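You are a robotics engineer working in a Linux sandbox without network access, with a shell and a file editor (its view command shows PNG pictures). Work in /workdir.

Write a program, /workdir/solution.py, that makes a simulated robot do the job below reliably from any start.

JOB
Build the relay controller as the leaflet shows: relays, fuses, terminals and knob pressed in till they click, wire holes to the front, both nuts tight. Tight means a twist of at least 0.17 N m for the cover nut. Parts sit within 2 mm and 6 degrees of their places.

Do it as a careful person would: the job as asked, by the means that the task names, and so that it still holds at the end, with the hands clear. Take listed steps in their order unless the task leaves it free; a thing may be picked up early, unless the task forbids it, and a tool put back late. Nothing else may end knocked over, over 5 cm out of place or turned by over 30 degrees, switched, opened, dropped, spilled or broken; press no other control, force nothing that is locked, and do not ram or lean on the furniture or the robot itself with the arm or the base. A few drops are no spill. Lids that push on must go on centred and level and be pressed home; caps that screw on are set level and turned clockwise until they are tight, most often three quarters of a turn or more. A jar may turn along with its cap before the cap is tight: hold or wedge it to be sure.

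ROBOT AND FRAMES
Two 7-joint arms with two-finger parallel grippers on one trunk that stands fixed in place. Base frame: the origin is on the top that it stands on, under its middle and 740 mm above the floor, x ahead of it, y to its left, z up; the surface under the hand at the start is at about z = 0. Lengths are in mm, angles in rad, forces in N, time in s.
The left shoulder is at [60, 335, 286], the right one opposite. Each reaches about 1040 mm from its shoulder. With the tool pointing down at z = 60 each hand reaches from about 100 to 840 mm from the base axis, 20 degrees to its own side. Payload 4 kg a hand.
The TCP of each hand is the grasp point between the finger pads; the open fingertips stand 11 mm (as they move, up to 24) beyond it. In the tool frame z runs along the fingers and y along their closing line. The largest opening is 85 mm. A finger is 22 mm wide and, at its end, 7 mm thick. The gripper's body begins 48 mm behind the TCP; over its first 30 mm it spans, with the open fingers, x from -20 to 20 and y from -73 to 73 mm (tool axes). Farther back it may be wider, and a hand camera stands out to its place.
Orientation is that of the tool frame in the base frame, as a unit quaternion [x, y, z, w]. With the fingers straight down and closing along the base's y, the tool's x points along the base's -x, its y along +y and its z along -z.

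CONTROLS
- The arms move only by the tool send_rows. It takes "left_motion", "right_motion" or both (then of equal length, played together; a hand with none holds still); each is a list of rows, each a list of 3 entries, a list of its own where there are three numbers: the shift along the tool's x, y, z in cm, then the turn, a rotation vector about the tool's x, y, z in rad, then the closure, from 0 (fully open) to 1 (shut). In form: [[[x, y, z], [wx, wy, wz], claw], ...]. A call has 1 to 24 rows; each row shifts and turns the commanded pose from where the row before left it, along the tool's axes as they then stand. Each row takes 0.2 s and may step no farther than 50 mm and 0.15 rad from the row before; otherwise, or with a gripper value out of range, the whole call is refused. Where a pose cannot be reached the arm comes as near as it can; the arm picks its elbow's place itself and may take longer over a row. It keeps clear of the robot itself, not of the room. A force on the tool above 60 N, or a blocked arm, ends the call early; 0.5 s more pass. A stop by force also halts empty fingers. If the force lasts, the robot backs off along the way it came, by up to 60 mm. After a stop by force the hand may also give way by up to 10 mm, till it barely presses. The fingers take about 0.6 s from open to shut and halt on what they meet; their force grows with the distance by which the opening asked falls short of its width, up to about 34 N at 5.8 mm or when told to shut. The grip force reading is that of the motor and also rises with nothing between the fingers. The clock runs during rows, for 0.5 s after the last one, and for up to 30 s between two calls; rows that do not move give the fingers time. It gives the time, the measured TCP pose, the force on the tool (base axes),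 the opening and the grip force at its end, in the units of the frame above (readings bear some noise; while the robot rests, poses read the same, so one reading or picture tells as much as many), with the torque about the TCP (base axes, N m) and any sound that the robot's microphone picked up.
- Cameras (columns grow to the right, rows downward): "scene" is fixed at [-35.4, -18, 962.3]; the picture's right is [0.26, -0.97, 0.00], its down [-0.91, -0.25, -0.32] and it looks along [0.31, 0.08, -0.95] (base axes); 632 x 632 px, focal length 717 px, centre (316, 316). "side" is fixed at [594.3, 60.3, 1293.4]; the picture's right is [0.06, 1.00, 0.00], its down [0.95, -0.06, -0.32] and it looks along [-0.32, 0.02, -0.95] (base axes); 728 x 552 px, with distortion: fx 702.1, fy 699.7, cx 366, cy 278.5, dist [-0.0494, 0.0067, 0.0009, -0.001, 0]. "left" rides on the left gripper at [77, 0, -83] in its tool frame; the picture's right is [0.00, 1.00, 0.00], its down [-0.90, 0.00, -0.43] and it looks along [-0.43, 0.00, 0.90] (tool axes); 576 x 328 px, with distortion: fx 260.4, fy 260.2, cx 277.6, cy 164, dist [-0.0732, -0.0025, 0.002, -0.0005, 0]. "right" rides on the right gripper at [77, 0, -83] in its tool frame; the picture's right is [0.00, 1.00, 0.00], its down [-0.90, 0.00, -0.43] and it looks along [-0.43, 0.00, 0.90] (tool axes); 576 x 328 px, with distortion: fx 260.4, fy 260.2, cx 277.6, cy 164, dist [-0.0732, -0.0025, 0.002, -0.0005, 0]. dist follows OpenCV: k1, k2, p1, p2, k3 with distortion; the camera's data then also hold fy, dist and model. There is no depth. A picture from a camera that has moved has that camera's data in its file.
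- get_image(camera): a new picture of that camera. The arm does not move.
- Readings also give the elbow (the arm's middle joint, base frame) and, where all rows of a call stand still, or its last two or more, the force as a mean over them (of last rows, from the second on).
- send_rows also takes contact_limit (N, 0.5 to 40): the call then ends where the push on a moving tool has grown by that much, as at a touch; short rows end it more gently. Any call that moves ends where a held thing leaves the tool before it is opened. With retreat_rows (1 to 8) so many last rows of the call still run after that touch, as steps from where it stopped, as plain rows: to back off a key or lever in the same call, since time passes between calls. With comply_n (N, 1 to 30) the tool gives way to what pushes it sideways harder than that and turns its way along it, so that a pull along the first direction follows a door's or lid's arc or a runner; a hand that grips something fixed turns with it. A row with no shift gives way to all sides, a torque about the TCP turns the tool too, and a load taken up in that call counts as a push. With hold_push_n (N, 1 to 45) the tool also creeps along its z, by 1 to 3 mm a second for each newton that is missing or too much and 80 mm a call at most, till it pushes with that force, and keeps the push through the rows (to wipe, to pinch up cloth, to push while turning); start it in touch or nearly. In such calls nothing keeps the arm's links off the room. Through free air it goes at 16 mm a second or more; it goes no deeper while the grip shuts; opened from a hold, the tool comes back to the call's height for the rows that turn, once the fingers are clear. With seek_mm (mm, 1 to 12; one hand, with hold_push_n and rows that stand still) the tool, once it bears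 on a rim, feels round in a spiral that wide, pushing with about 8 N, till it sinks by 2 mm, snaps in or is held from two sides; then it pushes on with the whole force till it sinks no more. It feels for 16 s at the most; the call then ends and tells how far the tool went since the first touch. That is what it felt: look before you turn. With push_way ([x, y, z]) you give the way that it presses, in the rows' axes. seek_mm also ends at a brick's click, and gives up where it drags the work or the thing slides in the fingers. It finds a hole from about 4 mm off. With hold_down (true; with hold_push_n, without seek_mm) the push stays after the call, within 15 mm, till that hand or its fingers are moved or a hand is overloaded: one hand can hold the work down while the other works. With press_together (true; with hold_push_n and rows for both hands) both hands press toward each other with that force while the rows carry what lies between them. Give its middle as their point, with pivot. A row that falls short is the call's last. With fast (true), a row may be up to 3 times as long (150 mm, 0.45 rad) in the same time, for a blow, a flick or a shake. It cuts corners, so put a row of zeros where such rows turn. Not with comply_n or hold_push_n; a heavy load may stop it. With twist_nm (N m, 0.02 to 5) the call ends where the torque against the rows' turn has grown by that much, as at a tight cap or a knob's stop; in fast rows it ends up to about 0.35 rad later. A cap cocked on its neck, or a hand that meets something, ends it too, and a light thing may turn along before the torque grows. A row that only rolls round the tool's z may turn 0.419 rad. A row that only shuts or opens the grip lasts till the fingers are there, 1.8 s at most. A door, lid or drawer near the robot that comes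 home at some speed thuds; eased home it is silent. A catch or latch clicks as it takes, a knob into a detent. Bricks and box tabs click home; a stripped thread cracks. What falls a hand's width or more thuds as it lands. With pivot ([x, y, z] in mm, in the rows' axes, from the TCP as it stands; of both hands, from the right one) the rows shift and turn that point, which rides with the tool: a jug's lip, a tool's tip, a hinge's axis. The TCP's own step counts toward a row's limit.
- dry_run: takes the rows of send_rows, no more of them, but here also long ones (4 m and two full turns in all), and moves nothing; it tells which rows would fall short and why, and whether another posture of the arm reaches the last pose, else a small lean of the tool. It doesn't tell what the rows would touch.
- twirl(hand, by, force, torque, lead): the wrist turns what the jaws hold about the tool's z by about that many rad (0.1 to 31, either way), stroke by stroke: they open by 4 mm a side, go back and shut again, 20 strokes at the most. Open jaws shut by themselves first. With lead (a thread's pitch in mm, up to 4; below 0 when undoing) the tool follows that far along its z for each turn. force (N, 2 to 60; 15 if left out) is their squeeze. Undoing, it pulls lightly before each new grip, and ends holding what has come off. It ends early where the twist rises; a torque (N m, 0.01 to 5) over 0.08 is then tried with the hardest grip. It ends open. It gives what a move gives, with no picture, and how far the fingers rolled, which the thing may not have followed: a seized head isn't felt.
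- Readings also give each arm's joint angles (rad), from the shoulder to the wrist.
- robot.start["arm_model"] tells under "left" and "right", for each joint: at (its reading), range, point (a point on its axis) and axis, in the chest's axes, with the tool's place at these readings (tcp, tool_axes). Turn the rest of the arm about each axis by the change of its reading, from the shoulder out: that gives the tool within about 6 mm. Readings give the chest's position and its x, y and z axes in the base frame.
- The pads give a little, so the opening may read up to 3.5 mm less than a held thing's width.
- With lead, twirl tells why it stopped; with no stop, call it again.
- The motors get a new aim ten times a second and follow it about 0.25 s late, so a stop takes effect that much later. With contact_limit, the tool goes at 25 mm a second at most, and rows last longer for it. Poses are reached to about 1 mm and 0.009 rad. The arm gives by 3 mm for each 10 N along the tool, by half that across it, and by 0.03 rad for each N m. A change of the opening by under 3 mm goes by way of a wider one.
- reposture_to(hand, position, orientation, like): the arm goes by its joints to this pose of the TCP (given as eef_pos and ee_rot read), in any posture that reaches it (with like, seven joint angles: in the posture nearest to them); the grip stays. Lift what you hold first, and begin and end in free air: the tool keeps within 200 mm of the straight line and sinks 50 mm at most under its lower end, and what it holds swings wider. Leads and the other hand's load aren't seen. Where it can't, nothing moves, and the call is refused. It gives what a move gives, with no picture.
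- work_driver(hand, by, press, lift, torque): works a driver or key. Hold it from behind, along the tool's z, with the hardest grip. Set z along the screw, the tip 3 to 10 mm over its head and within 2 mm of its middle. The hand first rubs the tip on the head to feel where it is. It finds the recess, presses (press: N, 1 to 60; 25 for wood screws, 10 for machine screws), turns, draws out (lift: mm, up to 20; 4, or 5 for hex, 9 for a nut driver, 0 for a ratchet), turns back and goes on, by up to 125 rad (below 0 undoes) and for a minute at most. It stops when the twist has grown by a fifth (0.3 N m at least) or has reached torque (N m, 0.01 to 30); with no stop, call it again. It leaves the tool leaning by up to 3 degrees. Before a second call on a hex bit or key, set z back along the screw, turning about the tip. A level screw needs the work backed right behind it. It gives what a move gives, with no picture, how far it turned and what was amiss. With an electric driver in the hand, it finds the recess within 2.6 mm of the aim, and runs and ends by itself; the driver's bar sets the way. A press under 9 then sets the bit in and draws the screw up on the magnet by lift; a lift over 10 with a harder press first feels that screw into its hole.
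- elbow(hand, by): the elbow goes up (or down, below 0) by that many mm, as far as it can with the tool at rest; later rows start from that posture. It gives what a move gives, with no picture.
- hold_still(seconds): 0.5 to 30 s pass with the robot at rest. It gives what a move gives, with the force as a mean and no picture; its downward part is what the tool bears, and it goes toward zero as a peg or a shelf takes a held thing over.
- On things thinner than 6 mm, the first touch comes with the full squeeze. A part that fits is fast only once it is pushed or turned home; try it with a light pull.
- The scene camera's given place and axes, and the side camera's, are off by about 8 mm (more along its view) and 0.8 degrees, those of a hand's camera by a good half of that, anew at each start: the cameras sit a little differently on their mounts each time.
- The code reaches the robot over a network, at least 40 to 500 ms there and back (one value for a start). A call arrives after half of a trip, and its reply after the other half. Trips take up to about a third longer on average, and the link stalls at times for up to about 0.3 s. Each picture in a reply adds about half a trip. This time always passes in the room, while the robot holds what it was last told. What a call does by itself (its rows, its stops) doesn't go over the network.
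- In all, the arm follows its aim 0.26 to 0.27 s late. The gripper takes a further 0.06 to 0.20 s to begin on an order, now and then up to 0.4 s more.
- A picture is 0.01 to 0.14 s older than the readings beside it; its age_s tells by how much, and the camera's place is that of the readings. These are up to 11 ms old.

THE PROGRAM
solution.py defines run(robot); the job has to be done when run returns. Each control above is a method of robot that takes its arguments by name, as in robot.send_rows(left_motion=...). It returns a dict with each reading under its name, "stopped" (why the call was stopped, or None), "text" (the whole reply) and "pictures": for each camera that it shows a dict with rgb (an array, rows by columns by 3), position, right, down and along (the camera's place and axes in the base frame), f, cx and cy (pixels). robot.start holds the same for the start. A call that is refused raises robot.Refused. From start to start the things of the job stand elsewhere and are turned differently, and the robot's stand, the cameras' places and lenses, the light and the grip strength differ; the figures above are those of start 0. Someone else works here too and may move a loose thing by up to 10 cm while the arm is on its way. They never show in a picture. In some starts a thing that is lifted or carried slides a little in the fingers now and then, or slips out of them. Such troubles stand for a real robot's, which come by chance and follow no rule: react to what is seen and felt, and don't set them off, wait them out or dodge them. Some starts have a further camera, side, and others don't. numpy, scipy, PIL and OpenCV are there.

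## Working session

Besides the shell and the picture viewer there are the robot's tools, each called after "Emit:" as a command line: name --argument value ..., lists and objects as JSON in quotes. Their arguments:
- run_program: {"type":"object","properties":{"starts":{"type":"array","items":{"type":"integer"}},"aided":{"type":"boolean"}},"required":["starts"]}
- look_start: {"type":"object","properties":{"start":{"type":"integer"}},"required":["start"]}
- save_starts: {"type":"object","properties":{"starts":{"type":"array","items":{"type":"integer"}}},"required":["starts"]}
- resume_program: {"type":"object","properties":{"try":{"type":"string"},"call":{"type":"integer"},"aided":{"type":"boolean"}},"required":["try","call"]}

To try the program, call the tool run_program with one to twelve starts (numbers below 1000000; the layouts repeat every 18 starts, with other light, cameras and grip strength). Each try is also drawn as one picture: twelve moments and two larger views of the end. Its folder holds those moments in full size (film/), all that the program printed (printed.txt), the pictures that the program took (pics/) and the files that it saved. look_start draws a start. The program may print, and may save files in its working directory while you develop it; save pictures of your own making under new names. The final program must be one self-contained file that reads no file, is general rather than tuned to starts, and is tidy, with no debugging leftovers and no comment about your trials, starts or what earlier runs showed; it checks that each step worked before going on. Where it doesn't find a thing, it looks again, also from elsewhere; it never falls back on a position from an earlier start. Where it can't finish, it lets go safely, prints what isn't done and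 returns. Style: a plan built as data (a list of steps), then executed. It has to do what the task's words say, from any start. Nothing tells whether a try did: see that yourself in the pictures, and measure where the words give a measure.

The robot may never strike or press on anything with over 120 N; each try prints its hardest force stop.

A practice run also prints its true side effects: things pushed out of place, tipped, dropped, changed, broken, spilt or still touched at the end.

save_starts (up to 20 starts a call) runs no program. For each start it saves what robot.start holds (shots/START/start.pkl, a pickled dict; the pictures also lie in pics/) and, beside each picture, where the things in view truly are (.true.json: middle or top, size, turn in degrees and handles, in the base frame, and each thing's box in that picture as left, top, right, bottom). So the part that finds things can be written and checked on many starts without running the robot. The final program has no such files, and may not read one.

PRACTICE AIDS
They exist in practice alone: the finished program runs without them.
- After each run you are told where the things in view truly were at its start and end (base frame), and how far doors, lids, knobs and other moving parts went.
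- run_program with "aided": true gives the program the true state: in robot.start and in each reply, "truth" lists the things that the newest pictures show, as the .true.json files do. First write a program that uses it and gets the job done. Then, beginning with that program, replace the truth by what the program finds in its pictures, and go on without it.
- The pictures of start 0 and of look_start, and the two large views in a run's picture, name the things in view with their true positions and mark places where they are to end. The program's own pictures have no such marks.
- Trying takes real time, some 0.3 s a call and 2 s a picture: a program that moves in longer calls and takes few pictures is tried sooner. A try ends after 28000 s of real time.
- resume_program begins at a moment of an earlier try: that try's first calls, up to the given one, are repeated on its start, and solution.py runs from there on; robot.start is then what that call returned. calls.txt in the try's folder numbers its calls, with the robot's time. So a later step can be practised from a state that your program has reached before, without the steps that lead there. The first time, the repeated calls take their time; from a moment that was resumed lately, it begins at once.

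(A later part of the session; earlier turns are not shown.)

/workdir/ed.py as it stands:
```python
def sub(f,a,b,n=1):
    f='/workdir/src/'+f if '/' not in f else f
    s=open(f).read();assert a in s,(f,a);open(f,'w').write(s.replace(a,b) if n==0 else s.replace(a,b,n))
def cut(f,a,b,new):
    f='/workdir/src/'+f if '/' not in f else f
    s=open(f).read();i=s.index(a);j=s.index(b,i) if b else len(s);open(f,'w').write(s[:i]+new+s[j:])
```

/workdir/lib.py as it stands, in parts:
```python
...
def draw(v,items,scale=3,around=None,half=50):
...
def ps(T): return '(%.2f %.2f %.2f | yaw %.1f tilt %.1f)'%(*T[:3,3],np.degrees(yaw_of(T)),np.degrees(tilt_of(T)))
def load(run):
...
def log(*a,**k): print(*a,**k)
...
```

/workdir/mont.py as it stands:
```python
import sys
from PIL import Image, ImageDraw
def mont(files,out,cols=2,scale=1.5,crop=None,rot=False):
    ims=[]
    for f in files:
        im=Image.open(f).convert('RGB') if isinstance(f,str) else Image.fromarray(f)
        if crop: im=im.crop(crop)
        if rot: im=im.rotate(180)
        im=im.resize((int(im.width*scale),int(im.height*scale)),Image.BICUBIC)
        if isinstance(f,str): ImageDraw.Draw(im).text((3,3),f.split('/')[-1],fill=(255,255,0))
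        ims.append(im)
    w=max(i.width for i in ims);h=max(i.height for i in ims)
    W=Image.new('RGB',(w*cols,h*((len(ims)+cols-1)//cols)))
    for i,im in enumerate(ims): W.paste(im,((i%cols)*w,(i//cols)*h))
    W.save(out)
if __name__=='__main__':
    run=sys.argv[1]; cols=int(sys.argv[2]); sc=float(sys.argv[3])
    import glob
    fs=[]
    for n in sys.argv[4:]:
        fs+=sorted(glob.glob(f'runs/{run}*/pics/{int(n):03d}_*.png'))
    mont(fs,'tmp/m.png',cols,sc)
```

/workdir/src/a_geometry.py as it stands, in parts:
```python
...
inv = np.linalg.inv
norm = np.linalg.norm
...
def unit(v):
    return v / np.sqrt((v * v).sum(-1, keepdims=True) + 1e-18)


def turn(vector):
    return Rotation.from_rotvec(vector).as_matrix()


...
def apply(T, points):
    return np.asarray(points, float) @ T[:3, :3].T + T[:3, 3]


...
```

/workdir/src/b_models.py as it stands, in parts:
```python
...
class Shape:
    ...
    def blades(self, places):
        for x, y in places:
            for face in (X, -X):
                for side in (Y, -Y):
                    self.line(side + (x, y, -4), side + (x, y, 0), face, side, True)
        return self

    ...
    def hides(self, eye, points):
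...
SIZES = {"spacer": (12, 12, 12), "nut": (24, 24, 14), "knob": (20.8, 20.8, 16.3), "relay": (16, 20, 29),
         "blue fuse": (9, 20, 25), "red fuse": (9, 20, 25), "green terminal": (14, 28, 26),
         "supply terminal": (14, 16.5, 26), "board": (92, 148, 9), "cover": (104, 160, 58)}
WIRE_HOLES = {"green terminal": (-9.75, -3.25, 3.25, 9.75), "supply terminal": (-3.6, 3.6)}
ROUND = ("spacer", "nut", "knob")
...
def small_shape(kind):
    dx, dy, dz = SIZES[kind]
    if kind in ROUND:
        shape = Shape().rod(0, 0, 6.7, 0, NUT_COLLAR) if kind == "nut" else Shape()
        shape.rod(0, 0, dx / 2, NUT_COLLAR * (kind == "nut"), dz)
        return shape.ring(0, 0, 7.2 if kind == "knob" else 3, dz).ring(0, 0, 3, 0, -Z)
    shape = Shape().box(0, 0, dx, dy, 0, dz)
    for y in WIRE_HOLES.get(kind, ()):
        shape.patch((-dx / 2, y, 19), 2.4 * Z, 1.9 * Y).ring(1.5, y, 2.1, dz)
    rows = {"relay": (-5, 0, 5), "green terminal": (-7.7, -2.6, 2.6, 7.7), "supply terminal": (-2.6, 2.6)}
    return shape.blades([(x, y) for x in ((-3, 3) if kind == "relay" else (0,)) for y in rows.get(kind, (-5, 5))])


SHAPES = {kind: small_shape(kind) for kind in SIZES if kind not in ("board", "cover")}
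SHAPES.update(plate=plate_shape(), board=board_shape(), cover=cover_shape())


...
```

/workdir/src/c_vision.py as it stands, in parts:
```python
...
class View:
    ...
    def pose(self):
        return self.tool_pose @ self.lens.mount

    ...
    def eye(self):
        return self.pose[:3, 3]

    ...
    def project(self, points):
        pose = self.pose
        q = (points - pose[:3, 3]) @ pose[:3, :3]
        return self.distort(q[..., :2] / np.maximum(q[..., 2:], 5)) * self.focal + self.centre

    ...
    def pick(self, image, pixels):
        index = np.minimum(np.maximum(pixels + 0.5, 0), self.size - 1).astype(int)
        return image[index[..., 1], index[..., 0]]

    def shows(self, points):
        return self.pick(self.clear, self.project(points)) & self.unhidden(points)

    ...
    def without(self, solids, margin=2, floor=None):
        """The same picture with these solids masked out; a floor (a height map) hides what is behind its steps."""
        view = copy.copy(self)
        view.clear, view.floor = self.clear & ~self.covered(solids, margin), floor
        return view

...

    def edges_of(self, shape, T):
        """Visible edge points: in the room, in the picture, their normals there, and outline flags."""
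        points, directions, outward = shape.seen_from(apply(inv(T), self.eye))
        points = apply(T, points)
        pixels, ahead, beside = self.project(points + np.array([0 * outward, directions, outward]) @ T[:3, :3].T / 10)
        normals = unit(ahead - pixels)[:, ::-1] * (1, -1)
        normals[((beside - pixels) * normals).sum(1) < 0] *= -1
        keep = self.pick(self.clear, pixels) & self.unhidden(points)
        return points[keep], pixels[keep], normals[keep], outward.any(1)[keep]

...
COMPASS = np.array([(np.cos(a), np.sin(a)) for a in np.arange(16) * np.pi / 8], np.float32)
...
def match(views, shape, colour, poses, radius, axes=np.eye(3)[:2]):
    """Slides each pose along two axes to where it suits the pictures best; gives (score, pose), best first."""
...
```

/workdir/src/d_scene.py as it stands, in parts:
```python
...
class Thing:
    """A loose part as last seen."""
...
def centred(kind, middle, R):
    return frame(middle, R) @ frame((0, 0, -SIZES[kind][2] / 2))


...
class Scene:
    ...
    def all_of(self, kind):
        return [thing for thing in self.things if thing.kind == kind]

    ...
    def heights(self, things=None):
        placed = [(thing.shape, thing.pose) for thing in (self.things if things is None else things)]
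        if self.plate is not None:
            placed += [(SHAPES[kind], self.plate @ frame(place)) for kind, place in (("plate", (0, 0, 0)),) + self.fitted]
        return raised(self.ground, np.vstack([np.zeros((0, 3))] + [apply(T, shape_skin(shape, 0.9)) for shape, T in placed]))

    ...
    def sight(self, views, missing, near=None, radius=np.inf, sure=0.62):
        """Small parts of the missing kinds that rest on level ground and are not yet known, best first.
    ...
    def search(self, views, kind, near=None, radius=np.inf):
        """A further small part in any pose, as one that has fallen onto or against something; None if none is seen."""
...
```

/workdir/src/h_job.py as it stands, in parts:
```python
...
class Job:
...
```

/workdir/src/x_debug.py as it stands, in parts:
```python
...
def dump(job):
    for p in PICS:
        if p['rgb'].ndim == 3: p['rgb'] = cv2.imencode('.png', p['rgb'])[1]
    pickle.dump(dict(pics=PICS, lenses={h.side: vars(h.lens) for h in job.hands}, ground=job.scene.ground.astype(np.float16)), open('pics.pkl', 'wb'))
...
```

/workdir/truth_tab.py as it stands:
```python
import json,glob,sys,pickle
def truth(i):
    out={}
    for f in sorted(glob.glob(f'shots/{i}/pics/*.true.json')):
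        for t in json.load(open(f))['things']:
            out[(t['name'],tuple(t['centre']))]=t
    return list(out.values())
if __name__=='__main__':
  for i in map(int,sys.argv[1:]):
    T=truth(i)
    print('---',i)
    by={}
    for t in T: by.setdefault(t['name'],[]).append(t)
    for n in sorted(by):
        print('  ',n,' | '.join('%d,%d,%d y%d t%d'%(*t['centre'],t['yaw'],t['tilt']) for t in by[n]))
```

```bash
cd /workdir && awk '/===== 3 /,/===== 4 /' runs/019_start72/log.txt | grep -E 'truth|found|carry|seen spacer|load|TROUBLE|DROP|=====|left the tool' | cut -c1-200 | head -32; awk '/===== 11 /,/===== 12 /' runs/019_start77/log.txt | grep -E 'truth|found|carry|seen green|load|TROUBLE|DROP|=====|left the tool|search' | cut -c1-200 | head -72
```

```text
===== 3 spacer (-36, -62, 0.0)
carry True right 9.25 (-21.2 0.0 17.3 | yaw 0.0 tilt 45.0) w12 c2.98 at (462.4 71.6 27.2 | yaw -179.9 tilt 45.0) to (288.3 28.7 33.1 | yaw -75.0 tilt 45.0)
found spacer 0.69 (467.30 71.77 6.00 | yaw 3.1 tilt 90.0) moved [-0.46  0.5  -0.  ] 
carry False right 12.17 (23.1 0.0 8.6 | yaw 0.0 tilt 58.0) w12 c3.58 at (470.7 71.9 29.1 | yaw 3.1 tilt 32.0) to (340.3 -333.3 29.1 | yaw 120.0 tilt 32.0)
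found spacer 0.67 (467.68 71.83 6.00 | yaw -0.2 tilt 90.0) moved [ 0.39 -0.29  0.  ] 
carry True right 9.25 (-21.2 0.0 17.3 | yaw 0.0 tilt 45.0) w12 c2.98 at (462.4 71.8 27.2 | yaw 179.8 tilt 45.0) to (288.3 28.7 33.1 | yaw -75.0 tilt 45.0)
found spacer 0.69 (467.46 71.65 6.00 | yaw 3.4 tilt 90.0) moved [-0.23  0.2  -0.  ] 
carry False right 12.17 (23.1 0.0 8.6 | yaw 0.0 tilt 58.0) w12 c3.58 at (470.8 71.9 29.1 | yaw 3.4 tilt 32.0) to (340.3 -333.3 29.1 | yaw 120.0 tilt 32.0)
found spacer 0.63 (467.79 71.91 6.00 | yaw 0.6 tilt 90.0) moved [ 0.34 -0.03  0.  ] 
carry True right 9.25 (-21.2 0.0 17.3 | yaw 0.0 tilt 45.0) w12 c2.98 at (462.5 71.9 27.2 | yaw -179.4 tilt 45.0) to (288.3 28.7 33.1 | yaw -75.0 tilt 45.0)
found spacer 0.70 (467.54 71.59 6.00 | yaw 4.3 tilt 90.0) moved [-0.27  0.07 -0.  ] 
carry False right 12.17 (23.1 0.0 8.6 | yaw 0.0 tilt 58.0) w12 c3.58 at (470.9 71.8 29.1 | yaw 4.3 tilt 32.0) to (340.3 -333.3 29.1 | yaw 120.0 tilt 32.0)
found spacer 0.62 (467.63 71.68 6.00 | yaw 1.8 tilt 90.0) moved [ 0.11 -0.17  0.  ] 
TROUBLE spacer the spacer cannot be reached
seen spacer 0.64 [473.92  71.42   6.  ] (467.92 71.31 6.00 | yaw 1.1 tilt 90.0) 
carry True right 9.24 (-21.2 0.0 17.3 | yaw 0.0 tilt 45.0) w12 c2.98 at (462.6 71.2 27.2 | yaw -178.9 tilt 45.0) to (288.8 28.7 33.1 | yaw -75.1 tilt 45.0)
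found spacer 0.64 (467.33 71.67 6.00 | yaw 3.2 tilt 90.0) moved [-0.6   0.58  0.  ] 
carry False right 12.17 (23.1 0.0 8.6 | yaw 0.0 tilt 58.0) w12 c3.58 at (470.7 71.9 29.1 | yaw 3.2 tilt 32.0) to (340.3 -333.3 29.1 | yaw 120.0 tilt 32.0)
found spacer 0.65 (467.47 71.57 6.00 | yaw 3.9 tilt 90.0) moved [ 0.14 -0.03  0.  ] 
carry False right 12.17 (23.1 0.0 8.6 | yaw 0.0 tilt 58.0) w12 c3.58 at (470.8 71.8 29.1 | yaw 3.9 tilt 32.0) to (340.3 -333.3 29.1 | yaw 120.0 tilt 32.0)
      truth spacer [338.0, -330.0, 56.0] 27.0 90
load spacer 0.55 swung 0.54 2.4  slide [ 0.59  0.14 -1.98] across -0.57 along -1.99 turn [0.37 0.06 0.58]
carry True right 6.71 (-18.6 0.0 22.6 | yaw 0.0 tilt 32.0) w12 c2.87 at (347.3 -345.4 24.6 | yaw -60.0 tilt 58.0) to (278.1 17.6 38.4 | yaw -30.1 tilt 32.0)
      truth spacer [338.0, -332.0, 6.0] 27.0 90
found spacer 0.62 (340.03 -337.31 6.00 | yaw 117.9 tilt 90.0) moved [-1.78 -1.01  0.  ] 
carry True right 6.71 (-18.6 0.0 22.6 | yaw 0.0 tilt 32.0) w12 c2.87 at (345.0 -346.7 24.6 | yaw -62.1 tilt 58.0) to (278.1 17.6 38.4 | yaw -30.1 tilt 32.0)
load spacer 0.49 swung 0.52 -3.7  slide [-0.66 -0.05  2.22] across 0.85 along 2.15 turn [-0.29 -0.01  0.18]
      truth spacer [294.0, 8.0, 22.0] 52.0 180
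===== 4 board (0, 0, 13.6)
===== 11 green terminal (-35, 26, 19.4)
carry True left 0.90 (-0.0 -0.0 41.0 | yaw 90.0 tilt 0.0) w14 c0.00 at (289.8 -144.3 55.0 | yaw 90.6 tilt 0.0) to (295.5 96.1 76.1 | yaw 89.9 tilt 0.0)
      truth green terminal [296.0, 44.0, 45.0] -90.0 0
found green terminal 0.65 (290.46 -144.84 14.00 | yaw -0.7 tilt 0.0) moved [ 0.7  -0.53  0.  ] 
carry True left 0.90 (-0.0 -0.0 41.0 | yaw 90.0 tilt 0.0) w14 c0.00 at (290.5 -144.8 55.0 | yaw 89.3 tilt 0.0) to (295.5 96.1 76.1 | yaw 89.9 tilt 0.0)
  TEST DROP green terminal at (291.2 -75.4 143.5 | yaw 89.7 tilt 0.4)
TROUBLE green terminal the green terminal has slipped out of the fingers
      truth green terminal [284.0, -124.0, 21.0] 21.0 90
seen green terminal 0.65 [ 284.44 -124.92   21.  ] (279.90 -112.74 21.00 | yaw 110.4 tilt 90.0) 
carry False right 12.49 (19.3 -0.0 -0.6 | yaw 180.0 tilt 135.0) w28 c1.99 at (279.7 -112.1 40.3 | yaw -69.6 tilt 45.0) to (181.3 -112.0 26.6 | yaw 0.0 tilt 45.0)
found green terminal 0.53 (280.05 -112.79 21.00 | yaw 109.5 tilt 90.0) moved [-0.05 -0.12  0.  ] 
carry False right 12.49 (19.3 -0.0 -0.6 | yaw 180.0 tilt 135.0) w28 c1.99 at (279.8 -112.2 40.3 | yaw -70.5 tilt 45.0) to (181.3 -112.0 26.6 | yaw 0.0 tilt 45.0)
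      truth green terminal [162.0, -111.0, 66.0] 90.0 179
load green terminal 0.64 swung 0.73 3.6  slide [-0.64 -0.01  1.01] across 0.04 along 1.19 turn [ 0.01 -0.03 -0.03]
carry False right 8.31 (-0.0 -19.8 -6.8 | yaw -90.0 tilt 135.0) w14 c1.50 at (162.0 -92.2 32.8 | yaw -90.0 tilt 45.0) to (181.8 -112.0 33.8 | yaw -0.0 tilt 45.0)
      truth green terminal [163.0, -111.0, 15.0] 90.0 180
search green terminal 8 0.47 (163.12 -98.78 10.51 | yaw 0.9 tilt 87.2)
found green terminal 0.50 (163.12 -110.58 26.00 | yaw 180.0 tilt 180.0) moved [ 1.12  1.42 -0.  ] 
carry False right 8.31 (-0.0 -19.8 -6.8 | yaw -90.0 tilt 135.0) w14 c1.50 at (163.0 -90.8 32.8 | yaw -89.7 tilt 45.0) to (181.8 -112.0 33.8 | yaw -0.0 tilt 45.0)
      truth green terminal [163.0, -112.0, 63.0] -145.0 90
load green terminal 0.77 swung 0.63 12.2  slide [-3.38  0.07  5.61] across 0.44 along 6.53 turn [ 0.16 -0.01  0.34]
carry False left 6.00 (-0.0 -30.0 13.0 | yaw 90.0 tilt 90.0) w14 c1.50 at (162.0 -112.0 44.0 | yaw 180.0 tilt 0.0) to (162.0 -112.0 44.0 | yaw 15.0 tilt 0.0)
      truth green terminal [165.0, -112.0, 14.0] 0.0 90
found green terminal 0.57 (175.83 -112.10 14.00 | yaw -90.6 tilt 90.0) moved [0.83 0.03 0.  ] 
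carry False left 9.61 (0.0 26.0 9.0 | yaw 90.0 tilt 90.0) w14 c1.66 at (166.8 -112.0 40.0 | yaw -0.6 tilt 0.0) to (160.0 -108.5 40.0 | yaw 120.0 tilt 0.0)
found green terminal 0.65 (149.65 -112.20 14.00 | yaw -89.0 tilt 90.0) moved [-0.18 -0.01 -0.  ] 
carry True left 2.97 (-0.0 -18.2 34.6 | yaw 90.0 tilt 32.0) w14 c1.00 at (184.2 -111.6 32.2 | yaw 1.0 tilt 58.0) to (295.6 78.1 69.8 | yaw 90.1 tilt 32.0)
found green terminal 0.57 (175.50 -112.04 14.00 | yaw -91.0 tilt 90.0) moved [-0.15  0.16 -0.  ] 
carry False left 9.61 (0.0 26.0 9.0 | yaw 90.0 tilt 90.0) w14 c1.66 at (166.5 -111.9 40.0 | yaw -1.0 tilt 0.0) to (160.0 -108.5 40.0 | yaw 120.0 tilt 0.0)
found green terminal 0.65 (149.71 -111.91 14.00 | yaw -89.4 tilt 90.0) moved [ 0.21  0.04 -0.  ] 
carry True left 2.97 (-0.0 -18.2 34.6 | yaw 90.0 tilt 32.0) w14 c1.00 at (184.3 -111.6 32.2 | yaw 0.6 tilt 58.0) to (295.6 78.1 69.8 | yaw 90.1 tilt 32.0)
found green terminal 0.53 (175.49 -111.91 14.00 | yaw -90.2 tilt 90.0) moved [-0.22 -0.08 -0.  ] 
carry False left 9.61 (0.0 26.0 9.0 | yaw 90.0 tilt 90.0) w14 c1.66 at (166.5 -111.9 40.0 | yaw -0.2 tilt 0.0) to (160.0 -108.5 40.0 | yaw 120.0 tilt 0.0)
found green terminal 0.63 (149.46 -112.17 14.00 | yaw -88.9 tilt 90.0) moved [-0.04 -0.07  0.  ] 
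TROUBLE green terminal the green terminal cannot be reached
seen green terminal 0.65 [ 162.36 -110.91   14.  ] (175.36 -110.95 14.00 | yaw 89.8 tilt 90.0) 
carry False left 6.00 (-0.0 -30.0 13.0 | yaw 90.0 tilt 90.0) w14 c1.50 at (162.4 -110.9 44.0 | yaw 179.8 tilt 0.0) to (162.0 -112.0 44.0 | yaw 15.0 tilt 0.0)
carry False right 7.91 (-0.0 -22.6 -9.6 | yaw 90.0 tilt 135.0) w14 c2.01 at (185.0 -111.0 36.6 | yaw 179.8 tilt 45.0) to (327.2 -354.8 36.6 | yaw 75.0 tilt 45.0)
found green terminal 0.60 (175.92 -112.10 14.00 | yaw 88.5 tilt 90.0) moved [ 0.57 -0.85 -0.  ] 
carry False right 7.91 (-0.0 -22.6 -9.6 | yaw 90.0 tilt 135.0) w14 c2.01 at (185.5 -112.4 36.6 | yaw 178.5 tilt 45.0) to (327.2 -354.8 36.6 | yaw 75.0 tilt 45.0)
      truth green terminal [333.0, -335.0, 64.0] 77.0 92
load green terminal 0.50 swung 0.48 3.1  slide [ 0.79 -0.04 -0.84] across 0.19 along -1.14 turn [-0.2   0.    0.17]
carry True left 4.08 (-0.0 -18.9 36.3 | yaw 90.0 tilt 39.0) w14 c1.05 at (339.0 -310.5 32.9 | yaw 75.0 tilt 51.0) to (295.7 77.5 71.4 | yaw 90.0 tilt 39.0)
      truth green terminal [333.0, -336.0, 14.0] -105.0 90
found green terminal 0.63 (336.75 -320.74 14.00 | yaw 164.6 tilt 90.0) moved [ 0.31 -0.27 -0.  ] 
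carry False right 6.20 (-0.0 -21.2 34.2 | yaw -90.0 tilt 45.0) w14 c1.21 at (327.7 -353.7 35.2 | yaw 74.6 tilt 45.0) to (182.5 -112.5 35.2 | yaw -165.0 tilt 45.0)
found green terminal 0.54 (329.71 -346.29 14.00 | yaw -15.4 tilt 90.0) moved [-0.15 -0.49 -0.  ] 
carry True left 4.08 (-0.0 -18.9 36.3 | yaw 90.0 tilt 39.0) w14 c1.05 at (339.3 -311.3 32.9 | yaw 74.6 tilt 51.0) to (295.7 77.5 71.4 | yaw 90.0 tilt 39.0)
found green terminal 0.55 (336.95 -321.23 14.00 | yaw 164.7 tilt 90.0) moved [ 0.35 -0.01  0.  ] 
carry False right 6.20 (-0.0 -21.2 34.2 | yaw -90.0 tilt 45.0) w14 c1.21 at (327.9 -354.2 35.2 | yaw 74.7 tilt 45.0) to (182.5 -113.5 35.2 | yaw -165.0 tilt 45.0)
found green terminal 0.55 (329.67 -346.06 14.00 | yaw -15.4 tilt 90.0) moved [-0.39  0.24 -0.  ] 
carry True left 4.08 (-0.0 -18.9 36.3 | yaw 90.0 tilt 39.0) w14 c1.05 at (339.3 -311.1 32.9 | yaw 74.6 tilt 51.0) to (295.7 77.5 71.4 | yaw 90.0 tilt 39.0)
found green terminal 0.58 (336.77 -321.41 14.00 | yaw -15.6 tilt 90.0) moved [ 0.16 -0.4   0.  ] 
carry False right 8.83 (0.0 20.7 32.2 | yaw 90.0 tilt 39.0) w14 c1.18 at (328.1 -352.4 34.7 | yaw 74.4 tilt 51.0) to (335.6 -352.6 34.7 | yaw 120.0 tilt 51.0)
found green terminal 0.60 (330.04 -346.02 14.00 | yaw -14.1 tilt 90.0) moved [-0.07  0.51 -0.  ] 
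TROUBLE green terminal the green terminal cannot be reached
seen green terminal 0.66 [ 332.75 -332.95   14.  ] (336.11 -320.39 14.00 | yaw -15.0 tilt 90.0) 
carry False right 8.83 (0.0 20.7 32.2 | yaw 90.0 tilt 39.0) w14 c1.18 at (327.8 -351.5 34.7 | yaw 75.0 tilt 51.0) to (335.6 -352.6 34.7 | yaw 120.0 tilt 51.0)
found green terminal 0.62 (329.79 -346.26 14.00 | yaw -14.6 tilt 90.0) moved [ 0.31 -0.73  0.  ] 
carry True left 4.08 (-0.0 -18.9 36.3 | yaw 90.0 tilt 39.0) w14 c1.05 at (338.9 -311.1 32.9 | yaw 75.4 tilt 51.0) to (295.7 77.4 71.4 | yaw 90.1 tilt 39.0)
found green terminal 0.65 (329.93 -346.27 14.00 | yaw -14.7 tilt 90.0) moved [ 0.16 -0.01 -0.  ] 
carry True left 4.08 (-0.0 -18.9 36.3 | yaw 90.0 tilt 39.0) w14 c1.05 at (339.1 -311.2 32.9 | yaw 75.3 tilt 51.0) to (295.7 77.4 71.4 | yaw 90.1 tilt 39.0)
load green terminal 0.58 swung 0.59 8.7  slide [-2.14 -0.01  3.43] across 0.16 along 4.04 turn [-0.05  0.41  0.08]
===== 12 supply terminal (35, 30, 19.4)
```

```bash
cd /workdir && awk '/===== 11 /,/===== 12 /' runs/019_start77/log.txt | grep -E 'PIC|TROUBLE|found|^load' | awk '{printf "%s ", ($3=="PIC") ? $2 $4 : substr($1,1,1)}'; echo; awk '/===== 8 /,/===== 9 /' runs/019_start77/log.txt | grep -E 'PIC|TROUBLE|found|^load' | awk '{printf "%s ", ($3=="PIC") ? $2 $4 : substr($1,1,1)}';  awk '/===== 8 /,/===== 9 /' runs/019_start77/log.txt | grep -E 'truth|found'
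```

```text
l165 l166 f T l167 l168 l169 l170 l171 r172 r173 r174 r175 r176 r177 r178 r179 f r180 l r181 r182 r183 f r184 l l185 l186 f l187 l188 f l189 l190 l191 f l192 l193 f l194 l195 l196 f l197 l198 f T l199 l200 l201 l202 l203 r204 r205 r206 r207 r208 l209 l210 l211 l212 l213 r214 r215 r216 r217 r218 r219 r220 r221 f r222 l l223 f r224 r225 r226 f l227 f r228 r229 r230 f l231 f r232 r233 r234 f T l235 l236 l237 l238 l239 r240 r241 r242 r243 r244 r245 r246 r247 f l248 f l249 l 
r134 r135 r136 f r137 l r138 r139 r140 f T l141 l142 l143 l144 l145 r146 r147 r148 r149 r150 r151 r152 r153 f r154 l r155 r156 r157 f r158 l       truth blue fuse [353.0, -135.0, 19.0] 13.0 90
found blue fuse 0.64 (350.40 -124.43 18.50 | yaw -76.7 tilt 90.0) moved [-0.27  0.48  0.  ] 
      truth blue fuse [333.0, -331.0, 54.0] 29.0 90
      truth blue fuse [330.0, -331.0, 5.0] 29.0 90
found blue fuse 0.59 (324.77 -321.37 4.50 | yaw -60.8 tilt 90.0) moved [-1.13  0.72 -0.  ] 
      truth blue fuse [320.0, -208.0, 19.0] -26.0 90
found blue fuse 0.70 (315.68 -217.24 18.50 | yaw 63.6 tilt 90.0) moved [-0.14 -0.47 -0.  ] 
      truth blue fuse [323.0, -334.0, 51.0] -150.0 86
      truth blue fuse [324.0, -335.0, 5.0] -150.0 90
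found blue fuse 0.57 (318.72 -325.07 4.50 | yaw -60.1 tilt 90.0) moved [-0.04  0.09 -0.  ] 
```

```bash
cd /workdir && cat > tmp/a.py <<'E'
from lib import *
V=load('019_start77')
def c(v,p,mm=26):
    h=int(mm*260/norm(v.eye-p));im=draw(v,[],4,p,h);im=cv2.resize(im,(240,240),interpolation=cv2.INTER_AREA);cv2.putText(im,str(v.n),(3,14),0,.5,(255,255,0));return im
ims=[c(V[i],(284,-124,21)) for i in (177,178,179)]+[c(V[i],(163,-111,15)) for i in (181,182,183)]+[c(V[i],(164,-112,14)) for i in (185,186,187,188,189,190)]+[c(V[i],(333,-334,14)) for i in (223,224,225,226,227,245)]
ims+=[c(V[i],(353,-135,19)) for i in (134,135,136)]+[c(V[i],(330,-331,5)) for i in (138,139,140)]
V=load('019_start73')
ims+=[c(V[i],(325,-336,17)) for i in (71,72,73,74,75,90)]
mont(ims,'tmp/m.png',6,1)
E
python3 tmp/a.py
```

```text
(no output)
```

View /workdir/tmp/m.png

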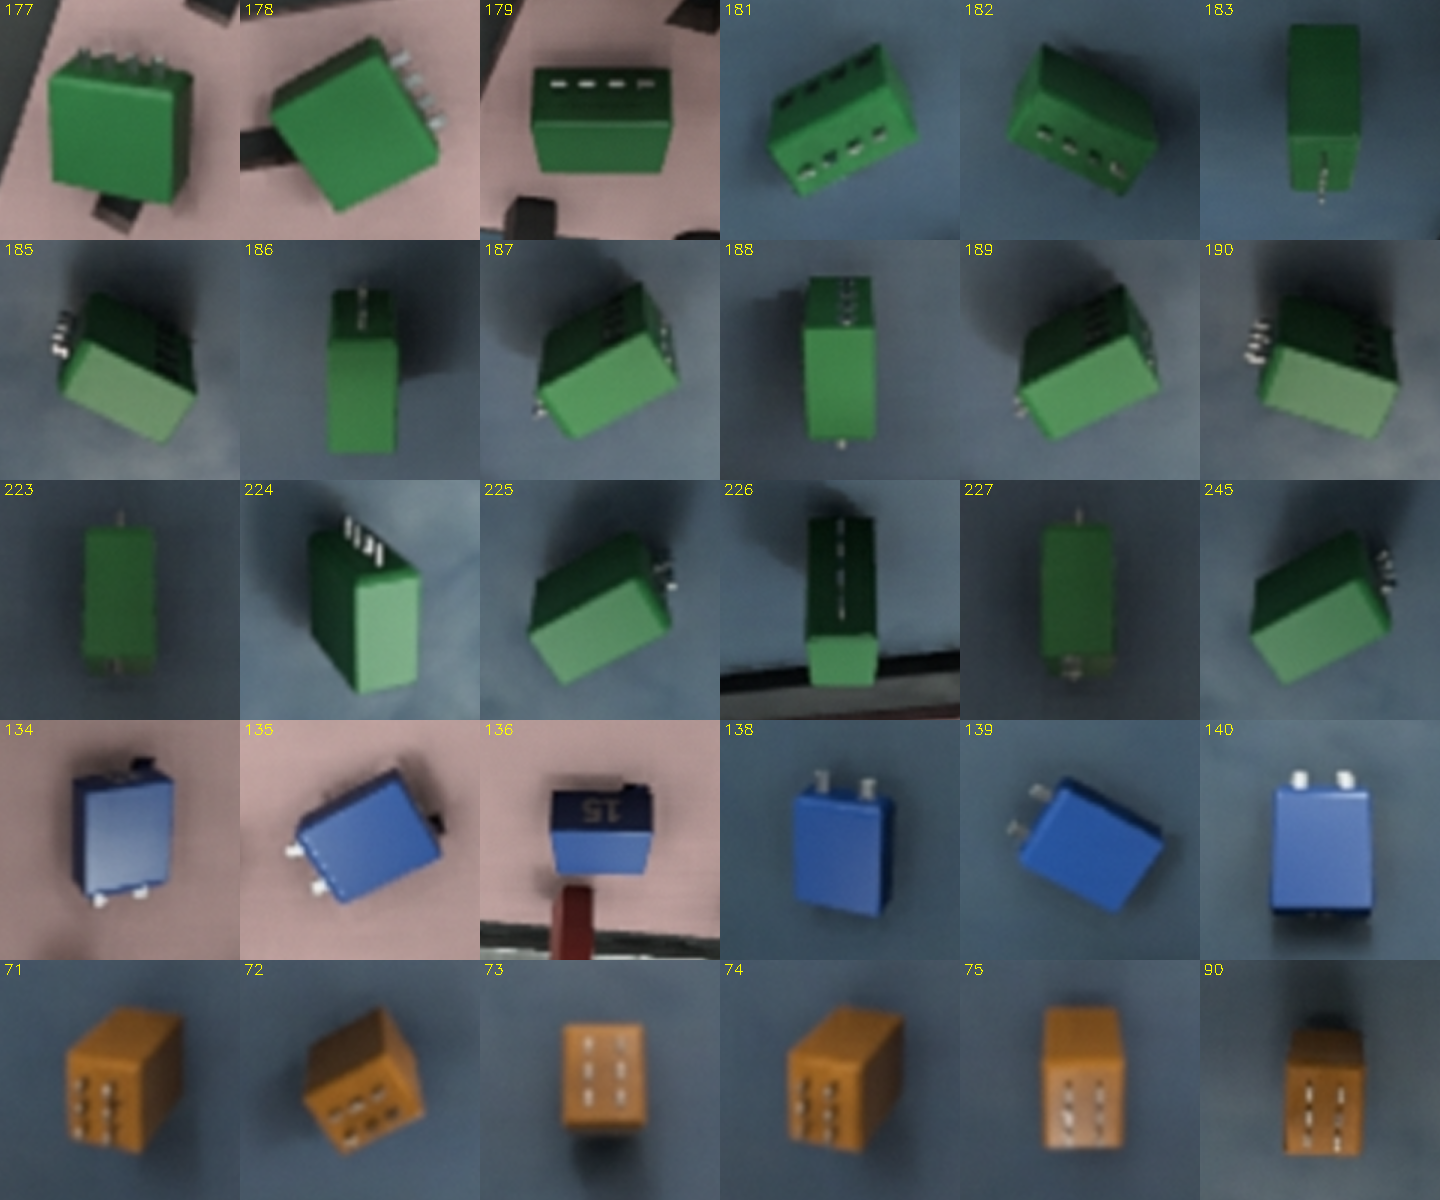

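```bash
cd /workdir && rm -rf src_019 && cp -r src src_019 && python3 - <<'E'
from ed import *
sub('b_models.py','''WIRE_HOLES = {''','''BLADES = {"relay": [(x, y) for x in (-3, 3) for y in (-5, 0, 5)], "blue fuse": [(0, -5), (0, 5)], "red fuse": [(0, -5), (0, 5)],
          "green terminal": [(0, y) for y in (-7.7, -2.6, 2.6, 7.7)], "supply terminal": [(0, -2.6), (0, 2.6)]}
BLADE_LENGTH = 5.0
WIRE_HOLES = {''')
cut('b_models.py','''    rows = {"relay"''','''

SHAPES = {''','''    return shape.blades(BLADES[kind])


def marks_of(kind):
    """The spots that tell a plug-in part's sides apart (blades, wire holes, screws), and the normals of their faces."""
    dx, _, dz = SIZES[kind]
    rows = [(x, y, 1 - BLADE_LENGTH, 0, 0, 0) for x, y in BLADES[kind]]
    rows += [row for y in WIRE_HOLES.get(kind, ()) for row in ((-dx / 2, y, 19, *-X), (1.5, y, dz, *Z))]
    return np.hsplit(np.array(rows), 2)
''')
sub('c_vision.py','''    def edges_of(self, shape, T):''','''    def spot_contrast(self, points, radius):
        """How much the picture at each point differs from what lies a radius (mm) away on two opposite sides."""
        smooth = cv2.GaussianBlur(self.rgb.astype(np.float32), (0, 0), 0.7)
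        middles = self.project(points)[:, None, None] + np.vstack([(0, 0), COMPASS[::2]])[:, None]
        spokes = COMPASS[:8:2] * radius * self.focal[0] / norm(points - self.eye, axis=1)[:, None, None, None]
        a, b = (self.pick(smooth, middles) - self.pick(smooth, middles + side * spokes) for side in (1, -1))
        return np.sqrt((a * b).sum(3).max((1, 2), initial=0))

    def edges_of(self, shape, T):''')
E
cat > tmp/c.py <<'E'
from lib import *
import re
from multiprocessing import Pool
FL=[np.eye(3),turn(np.pi*Z),turn(np.pi*X),turn(np.pi*Y)]
def ev(v,kind,T,rad_=3.0):
    P,N=marks_of(kind);eye=apply(inv(T),v.eye)
    ok=~SHAPES[kind].hides(eye,P+0.1*N)&(((unit(eye-P)*N).sum(1)>0.3)|~N.any(1))&v.shows(apply(T,P))
    c=v.spot_contrast(apply(T,P),rad_)
    typ=np.where(~N.any(1),0,np.where(N[:,0]<0,1,2))
    return typ[ok],c[ok]
def cases(run):
    out=[];pics=[]
    for l in open(f'runs/{run}/log.txt'):
        m=re.search(r'#\d+ (\w) (\S+) ?(\d+)?',l)
        if m and m.group(2)=='PIC': pics.append(int(m.group(3)))
        if l.startswith(('carry','seen','=====','load','TROUBLE')): pics=[]
        if l.startswith('found'):
            k=re.match(r'found (.*?) \d\.\d\d',l).group(1)
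            if k in BLADES: out.append((k,pics[:]))
    return out
def f(run):
    if not os.path.exists(f'runs/{run}/pics.pkl'): return []
    V=load(run);res=[]
    for k,pics in cases(run):
        if pics[-1]+1>=V.n: continue
        job=Job(FakeRobot);S=job.scene;p=V[pics[-1]].p
        S.ground=V.ground;S.plate=p['plate'];S.fitted=p['fitted'];S.things=[Thing(a,T) for a,T in p['things']]
        th=min(S.all_of(k),key=lambda t:norm((t.middle-V[pics[-1]].tool[:3,3])[:2]))
        S.things.remove(th);floor=S.heights();views=[V[i].without([],0,floor) for i in pics]
        seen=S.sight(views,[k],th.middle,25,0.75)
        if not seen: continue
        t=seen[0];Ts=[centred(k,t.middle,t.pose[:3,:3]@R) for R in FL]
        res.append((run,k,pics,t.pose,t.score,[[ev(v,k,T) for v in views] for T in Ts]))
        for i in pics: V.pop(i)
    return res
if __name__=='__main__':
    R=sum(Pool(2).map(f,[os.path.basename(r) for r in sorted(glob.glob('runs/01[69]_*'))],1),[])
    pickle.dump(R,open('tmp/marks.pkl','wb'));print(len(R))
E
time python3 tmp/c.py
```

```text
171
real	1m19.136s
user	2m16.274s
sys	0m6.239s
```

```bash
cd /workdir && cat > tmp/d.py <<'E'
from lib import *
R=pickle.load(open('tmp/marks.pkl','rb'))
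import collections
# upright cases: statistics of true and false marks
st=collections.defaultdict(list)
for run,k,pics,T,sc,E in R:
    if T[2,2]>0.9 and T[2,3]>12 and not (run=='019_start73' and pics[0]>62):
        for h in range(4):
            for typ,c in E[h]:
                for t in range(3):
                    if (typ==t).any(): st[k,h,t].append(np.median(c[typ==t]))
for key in sorted(st):
    if key[0] not in WIRE_HOLES and key[1] in (1,3): continue
    print(key,len(st[key]),np.percentile(st[key],[0,10,50,90,100]).round())
for run,k,pics,T,sc,E in R:
    if not (T[2,2]>0.9 and T[2,3]>12):
        print(run,k,pics,ps(T),'%.2f'%sc)
        for h in (range(4) if k in WIRE_HOLES else (0,2)):
            print('     ',h,' | '.join(' '.join('BHS'[t]+','.join('%.0f'%x for x in c[typ==t]) for t in range(3) if (typ==t).any()) for typ,c in E[h]))
E
python3 tmp/d.py | head -230
```

```text
('blue fuse', 2, 0) 30 [ 44.  46.  88. 128. 140.]
('green terminal', 0, 1) 24 [23. 27. 34. 48. 52.]
('green terminal', 0, 2) 62 [ 41.  80. 144. 210. 243.]
('green terminal', 1, 1) 4 [1. 1. 2. 3. 4.]
('green terminal', 1, 2) 62 [ 13.  25.  55.  86. 159.]
('green terminal', 2, 0) 62 [ 29.  51. 109. 191. 232.]
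('green terminal', 2, 1) 13 [13. 16. 27. 37. 49.]
('green terminal', 3, 0) 62 [ 29.  51. 109. 191. 232.]
('green terminal', 3, 1) 3 [ 1.  3. 10. 17. 18.]
('red fuse', 2, 0) 30 [ 27.  32.  81. 139. 146.]
('relay', 2, 0) 102 [12. 21. 32. 53. 68.]
('supply terminal', 0, 1) 11 [15. 21. 40. 45. 51.]
('supply terminal', 0, 2) 30 [100. 146. 198. 250. 266.]
('supply terminal', 1, 1) 2 [18. 19. 20. 21. 21.]
('supply terminal', 1, 2) 30 [ 23.  40.  77. 109. 124.]
('supply terminal', 2, 0) 30 [ 49. 103. 180. 226. 237.]
('supply terminal', 2, 1) 5 [26. 27. 30. 45. 55.]
('supply terminal', 3, 0) 30 [ 49. 103. 180. 226. 237.]
('supply terminal', 3, 1) 2 [24. 25. 28. 30. 31.]
016_start55 green terminal [61, 62] (289.99 -99.87 28.00 | yaw 179.9 tilt 90.0) 0.55
      0 B17,5,32,36 | B18,16,14,0
      1 B36,32,5,17 H88,12 | B0,14,16,18
      2 B132 S0,5,21,17 | S1,2,9,15
      3 B132 H30,13,34 S21,22,13,55 | S14,2,2,1
016_start55 green terminal [69, 70] (289.97 -160.23 28.00 | yaw 179.5 tilt 90.0) 0.53
      0 B25,0,30,30 | B17,22,19,12
      1 B30,30,0,25 H79,13,23,6 | B12,19,22,17
      2 B74 S0,2,15,22 | S2,2,16,17
      3 B74 H1,32,14,30 S14,25,15,42 | S18,13,0,1
016_start58 green terminal [149, 150] (246.24 -140.74 15.00 | yaw -176.9 tilt 90.0) 0.58
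      0 B75,66,93,113 H76,74,69,69 | B95,149,194,211 H63,59,58,55
      1 B113,93,66,75 | B211,194,149,95
      2 B0,0,0,27 H7,2,1,1 | B36,40,39,49 H3,1,1,2
      3 B27,0,0,0 | B49,39,40,36
016_start58 green terminal [151, 152] (245.83 -141.23 15.00 | yaw -177.6 tilt 90.0) 0.60
      0 B52,77,60,90 H67,71,75,70 | B209,230,73,79 H66,67,64,63
      1 B90,60,77,52 | B79,73,230,209
      2 B31,29,29,33 H9,0,1,2 | B15,21,26,39 H13,2,2,3
      3 B33,29,29,31 | B39,26,21,15
016_start58 green terminal [154, 155] (316.90 -319.98 7.00 | yaw -61.6 tilt 90.0) 0.51
      0 H63,65,64,62 S18,26,32,63 | B226,211,207,215 H52,53,47,47
      1 S37,38,32,72 | B215,207,211,226
      2 B25,25,11,14 H6,1,3,3 | B0,0,0,0 H4,1,1,2
      3 B14,11,25,25 | B0,0,0,0
016_start58 green terminal [165, 166] (319.19 -317.43 7.00 | yaw -61.2 tilt 90.0) 0.63
      0 B31,26,54,39 H70,69,69,68 | B80,105,62,112 H51,54,53,51
      1 B39,54,26,31 | B112,62,105,80
      2 B16,18,21,16 H4,2,1,5 | H6,1,2,1 S87,82,92,83
      3 B16,21,18,16 | S81,84,74,96
016_start58 green terminal [167, 168] (319.22 -317.37 7.00 | yaw -61.2 tilt 90.0) 0.68
      0 B67,65,111,100 H65,65,65,64 | B154,216,261,247 H67,70,63,66
      1 B100,111,65,67 | B247,261,216,154
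      2 B13,17,20,20 H8,0,1,3 | B20,24,25,26 H3,3,0,6
      3 B20,20,17,13 | B26,25,24,20
016_start58 green terminal [194, 195] (319.83 -318.66 7.00 | yaw -61.1 tilt 90.0) 0.63
      0 B18,21,17,18 H66,67,68,65 | B83,128,129,93 H50,55,54,52
      1 B18,17,21,18 | B93,129,128,83
      2 B18,15,14,11 H6,2,1,4 | H6,1,1,1 S67,150,130,97
      3 B11,14,15,18 | S84,96,105,109
016_start58 green terminal [196, 197] (319.97 -318.90 7.00 | yaw -61.9 tilt 90.0) 0.54
      0 B21,21,11,27 | H49,51,52,51 S45,44,42,43
      1 B27,11,21,21 | S14,16,17,16
      2 B19 S26 | B27,40,42,36 H34,32,36,32
      3 B19 S8 | B36,42,40,27
016_start59 blue fuse [63, 64] (350.58 -124.60 18.50 | yaw -76.9 tilt 90.0) 0.70
      0  | 
      2 B70,55 | B80,34
016_start59 blue fuse [75, 76] (353.97 -142.86 18.50 | yaw 104.2 tilt 90.0) 0.65
      0  | 
      2 B34,67 | B82,103
016_start59 blue fuse [102, 103] (330.63 -347.96 4.50 | yaw 120.1 tilt 90.0) 0.52
      0 B127,134 | B234,230
      2 B8,10 | B26,30
019_start73 relay [67, 68, 69] (331.03 -317.83 8.00 | yaw -59.6 tilt 90.0) 0.67
      0 B96,68,124 | B118,129,153,120,118,111 | B136,145,155,129,138,165
      2 B5,5,0,9,0,4 | B0,14,20,0,6,9 | B15,21,20,16,21,18
019_start73 relay [71, 72, 73] (325.41 -335.81 -0.00 | yaw 15.3 tilt 0.0) 0.63
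      0  |  | 
      2 B41,32,78,81,56,63 | B41,59,43,39,38,60 | B70,66,85,35,68,63
019_start73 relay [74, 75] (325.26 -335.73 -0.00 | yaw 15.4 tilt 0.0) 0.61
      0  | 
      2 B47,55,53,45,46,40 | B40,83,69,45,26,57
019_start73 relay [90] (323.30 -333.19 -0.00 | yaw 15.6 tilt 0.0) 0.64
      0 
      2 B109,31,76,74,98,108
019_start73 relay [115, 116] (324.35 -333.58 -0.00 | yaw 15.7 tilt 0.0) 0.63
      0  | 
      2 B39,47,69,37,32,30 | B28,31,29,36,52,30
019_start73 relay [131, 132] (322.72 -335.01 -0.00 | yaw 15.3 tilt 0.0) 0.59
      0  | 
      2 B48,42,65,33,33,23 | B32,15,15,28,22,23
019_start73 relay [157] (321.78 -331.62 -0.00 | yaw 14.6 tilt 0.0) 0.66
      0 
      2 B44,133,162,139,143,117
019_start73 relay [172, 173] (323.00 -332.25 -0.00 | yaw 16.8 tilt 0.0) 0.64
      0  | 
      2 B32,40,39,42,33,33 | B27,33,22,23,25,31
019_start73 relay [198, 199] (320.12 -330.23 -0.00 | yaw 21.5 tilt 0.0) 0.53
      0  | 
      2 B60,83,61,103,102,97 | B114,81,47,57,91,86
019_start73 relay [214] (321.74 -330.88 -0.00 | yaw 20.0 tilt 0.0) 0.70
      0 
      2 B166,128,169,139,103,134
019_start77 blue fuse [134, 135, 136] (350.39 -124.45 18.50 | yaw -76.7 tilt 90.0) 0.64
      0 B138,149 | B158,146 | 
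      2 B16,84 | B19,13 | B75,40
019_start77 blue fuse [138, 139, 140] (324.74 -321.37 4.50 | yaw -60.7 tilt 90.0) 0.59
      0 B57,109 | B46,73 | B217,221
      2 B35,31 | B40,35 | B6,11
019_start77 blue fuse [151, 152, 153] (315.65 -217.27 18.50 | yaw 63.6 tilt 90.0) 0.70
      0 B81,0 | B19,70 | 
      2 B0,0 | B0,8 | B61,84
019_start77 blue fuse [155, 156, 157] (318.70 -325.08 4.50 | yaw -60.1 tilt 90.0) 0.57
      0 B101,105 | B41,65 | B218,217
      2 B33,31 | B40,39 | B8,3
019_start77 green terminal [177, 178, 179] (280.02 -112.82 21.00 | yaw 109.5 tilt 90.0) 0.53
      0 B20,39,40,76 | B24,16,30,36 | B90,153,180,158
      1 B76,40,39,20 H8,1,2,3 | B36,30,16,24 H5,2,1,2 | B158,180,153,90 H6,13,5,12
      2 S91,62,61,77 | B66,68,49,16 | S26,51,31,20
      3 H6,2,1,5 S81,62,39,42 | B16,49,68,66 H2,2,2,4 | H7,6,6,5 S51,105,180,147
019_start77 green terminal [181, 182, 183] (163.10 -110.57 26.00 | yaw 180.0 tilt 180.0) 0.50
      0 B37,77,66,62 H53,53,51,49 | B48,51,31,60 | B63,59,44,49
      1 B62,66,77,37 | B60,31,51,48 H13,9,9,30 | B49,44,59,63
      2 H21,0,3,12 S62,66,30,29 | S12,8,16,9 | S44,50,21,16
      3 S18,44,17,40 | H6,0,0,0 S16,22,42,49 | S11,7,9,49
019_start77 green terminal [185, 186] (175.84 -112.13 14.00 | yaw -90.6 tilt 90.0) 0.57
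      0 B61,46,89,138 | B21,61,57,50
      1 B138,89,46,61 H45,18,10,17 | B50,57,61,21
      2 B8,7 | S49,33,32,48
      3 B7,8 H8,0,2,19 | S60,40,48,45
019_start77 green terminal [187, 188] (149.63 -112.22 14.00 | yaw -89.1 tilt 90.0) 0.65
      0 B1,4,12,2 | B23,41,22,3
      1 B2,12,4,1 H13,12,4,17 | B3,22,41,23
      2 B57 | S42,15,3,29
      3 B57 H37,11,12,19 | S73,26,30,41
019_start77 green terminal [189, 190, 191] (175.50 -112.07 14.00 | yaw -90.9 tilt 90.0) 0.57
      0 B21,27 | B55,70,108,113 | B87,112,114,107
      1 B27,21 H32,12,10,20 | B113,108,70,55 H46,12,12,16 | B107,114,112,87
      2 B2,0,6,0 | B10,15 | B1
      3 B0,6,0,2 H13,7,2,14 | B15,10 H5,0,2,8 | B1
019_start77 green terminal [192, 193] (149.69 -111.94 14.00 | yaw -89.4 tilt 90.0) 0.65
      0 B5,0,10,6 | B20,46,18,0
      1 B6,10,0,5 H16,10,3,18 | B0,18,46,20
      2 B49 | S47,15,6,34
      3 B49 H34,10,12,15 | S52,44,40,40
019_start77 green terminal [194, 195, 196] (175.51 -111.96 14.00 | yaw -90.3 tilt 90.0) 0.53
      0 B27,54 | B97,71,84,82 | B47,63,95,129
      1 B54,27 H35,10,9,17 | B82,84,71,97 H45,13,11,12 | B129,95,63,47
      2 B0,3,7,0 | B11,11 | B6
      3 B0,7,3,0 H16,11,2,12 | B11,11 H6,0,2,6 | B6
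019_start77 green terminal [197, 198] (149.45 -112.19 14.00 | yaw -88.9 tilt 90.0) 0.63
      0 B4,8,4,1 | B18,47,4,3
      1 B1,4,8,4 H16,12,2,10 | B3,4,47,18
      2 B46,56 | B67 S46,20,6,35
      3 B56,46 H36,10,11,19 | B67 S76,50,32,37
019_start77 green terminal [219, 220, 221] (175.90 -112.09 14.00 | yaw 88.5 tilt 90.0) 0.60
      0 B62,83,79,129 H41,13,16,18 | B83,39,34,37 | B67,78,80,72
      1 B129,79,83,62 | B37,34,39,83 H21,17,1,3 | B72,80,78,67
      2 B15,8 H11,7,0,11 | B21,2 | S63,32,17,19
      3 B8,15 | B2,21 H0,6,15,18 | S18,36,77,29
019_start77 green terminal [223] (336.76 -320.74 14.00 | yaw 164.6 tilt 90.0) 0.63
      0 B13,13,6,6
      1 B6,6,13,13
      2 B22,23
      3 B23,22
019_start77 green terminal [224, 225, 226] (329.69 -346.24 14.00 | yaw -15.4 tilt 90.0) 0.54
      0 B116,122,77,47 | B42,50,34,30 | B46,59,62,52
      1 B47,77,122,116 H13,73 | B30,34,50,42 H15,19,3,12 | B52,62,59,46
      2 S35,35,109,136 | B68,27 | S17,18,12,10
      3 H1,3,9 S128,198,113,131 | B27,68 H7,0,7,7 | S20,16,17,26
019_start77 green terminal [227] (336.96 -321.20 14.00 | yaw 164.7 tilt 90.0) 0.55
      0 B21,26,24,21
      1 B21,24,26,21
      2 B33,38
      3 B38,33
019_start77 green terminal [228, 229, 230] (329.65 -346.00 14.00 | yaw -15.4 tilt 90.0) 0.56
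      0 B93,83,44,38 | B31,17,26,23 | B44,62,67,63
      1 B38,44,83,93 H20,74 | B23,26,17,31 H21,18,2,11 | B63,67,62,44
      2 S15,2,31,79 | B55,32 | S33,15,11,19
      3 H4,3,13 S114,107,50,28 | B32,55 H9,0,6,11 | S40,19,21,35
019_start77 green terminal [231] (336.79 -321.42 14.00 | yaw -15.6 tilt 90.0) 0.57
      0 B23,26,23,22
      1 B22,23,26,23
      2 B4,2
      3 B2,4
019_start77 green terminal [232, 233, 234] (330.02 -345.98 14.00 | yaw -14.1 tilt 90.0) 0.60
      0 B18,42,42,39 | B25,22 H48,26,26,33 | B54,55,55,29
      1 B39,42,42,18 H18,20,1,5 | B22,25 | B29,55,55,54
      2 B29 | B10,14,0,4 H12,11,0,6 | S11,19,10,22
      3 B29 H7,0,6,8 | B4,0,14,10 | S31,12,14,11
019_start77 green terminal [245, 246, 247] (329.77 -346.21 14.00 | yaw -14.6 tilt 90.0) 0.62
      0 B57,50,46,36 | B38,16 H47,27,24,32 | B52,56,54,27
      1 B36,46,50,57 H21,19,1,13 | B16,38 | B27,54,56,52
      2 B47,29 | B19,19,3,11 H13,13,0,0 | S17,10,4,8
      3 B29,47 H8,0,8,11 | B11,3,19,19 | S22,6,9,19
019_start77 green terminal [248] (336.53 -321.14 14.00 | yaw 165.3 tilt 90.0) 0.65
      0 B4,3,2,2
      1 B2,2,3,4
      2 B22,22
      3 B22,22
```

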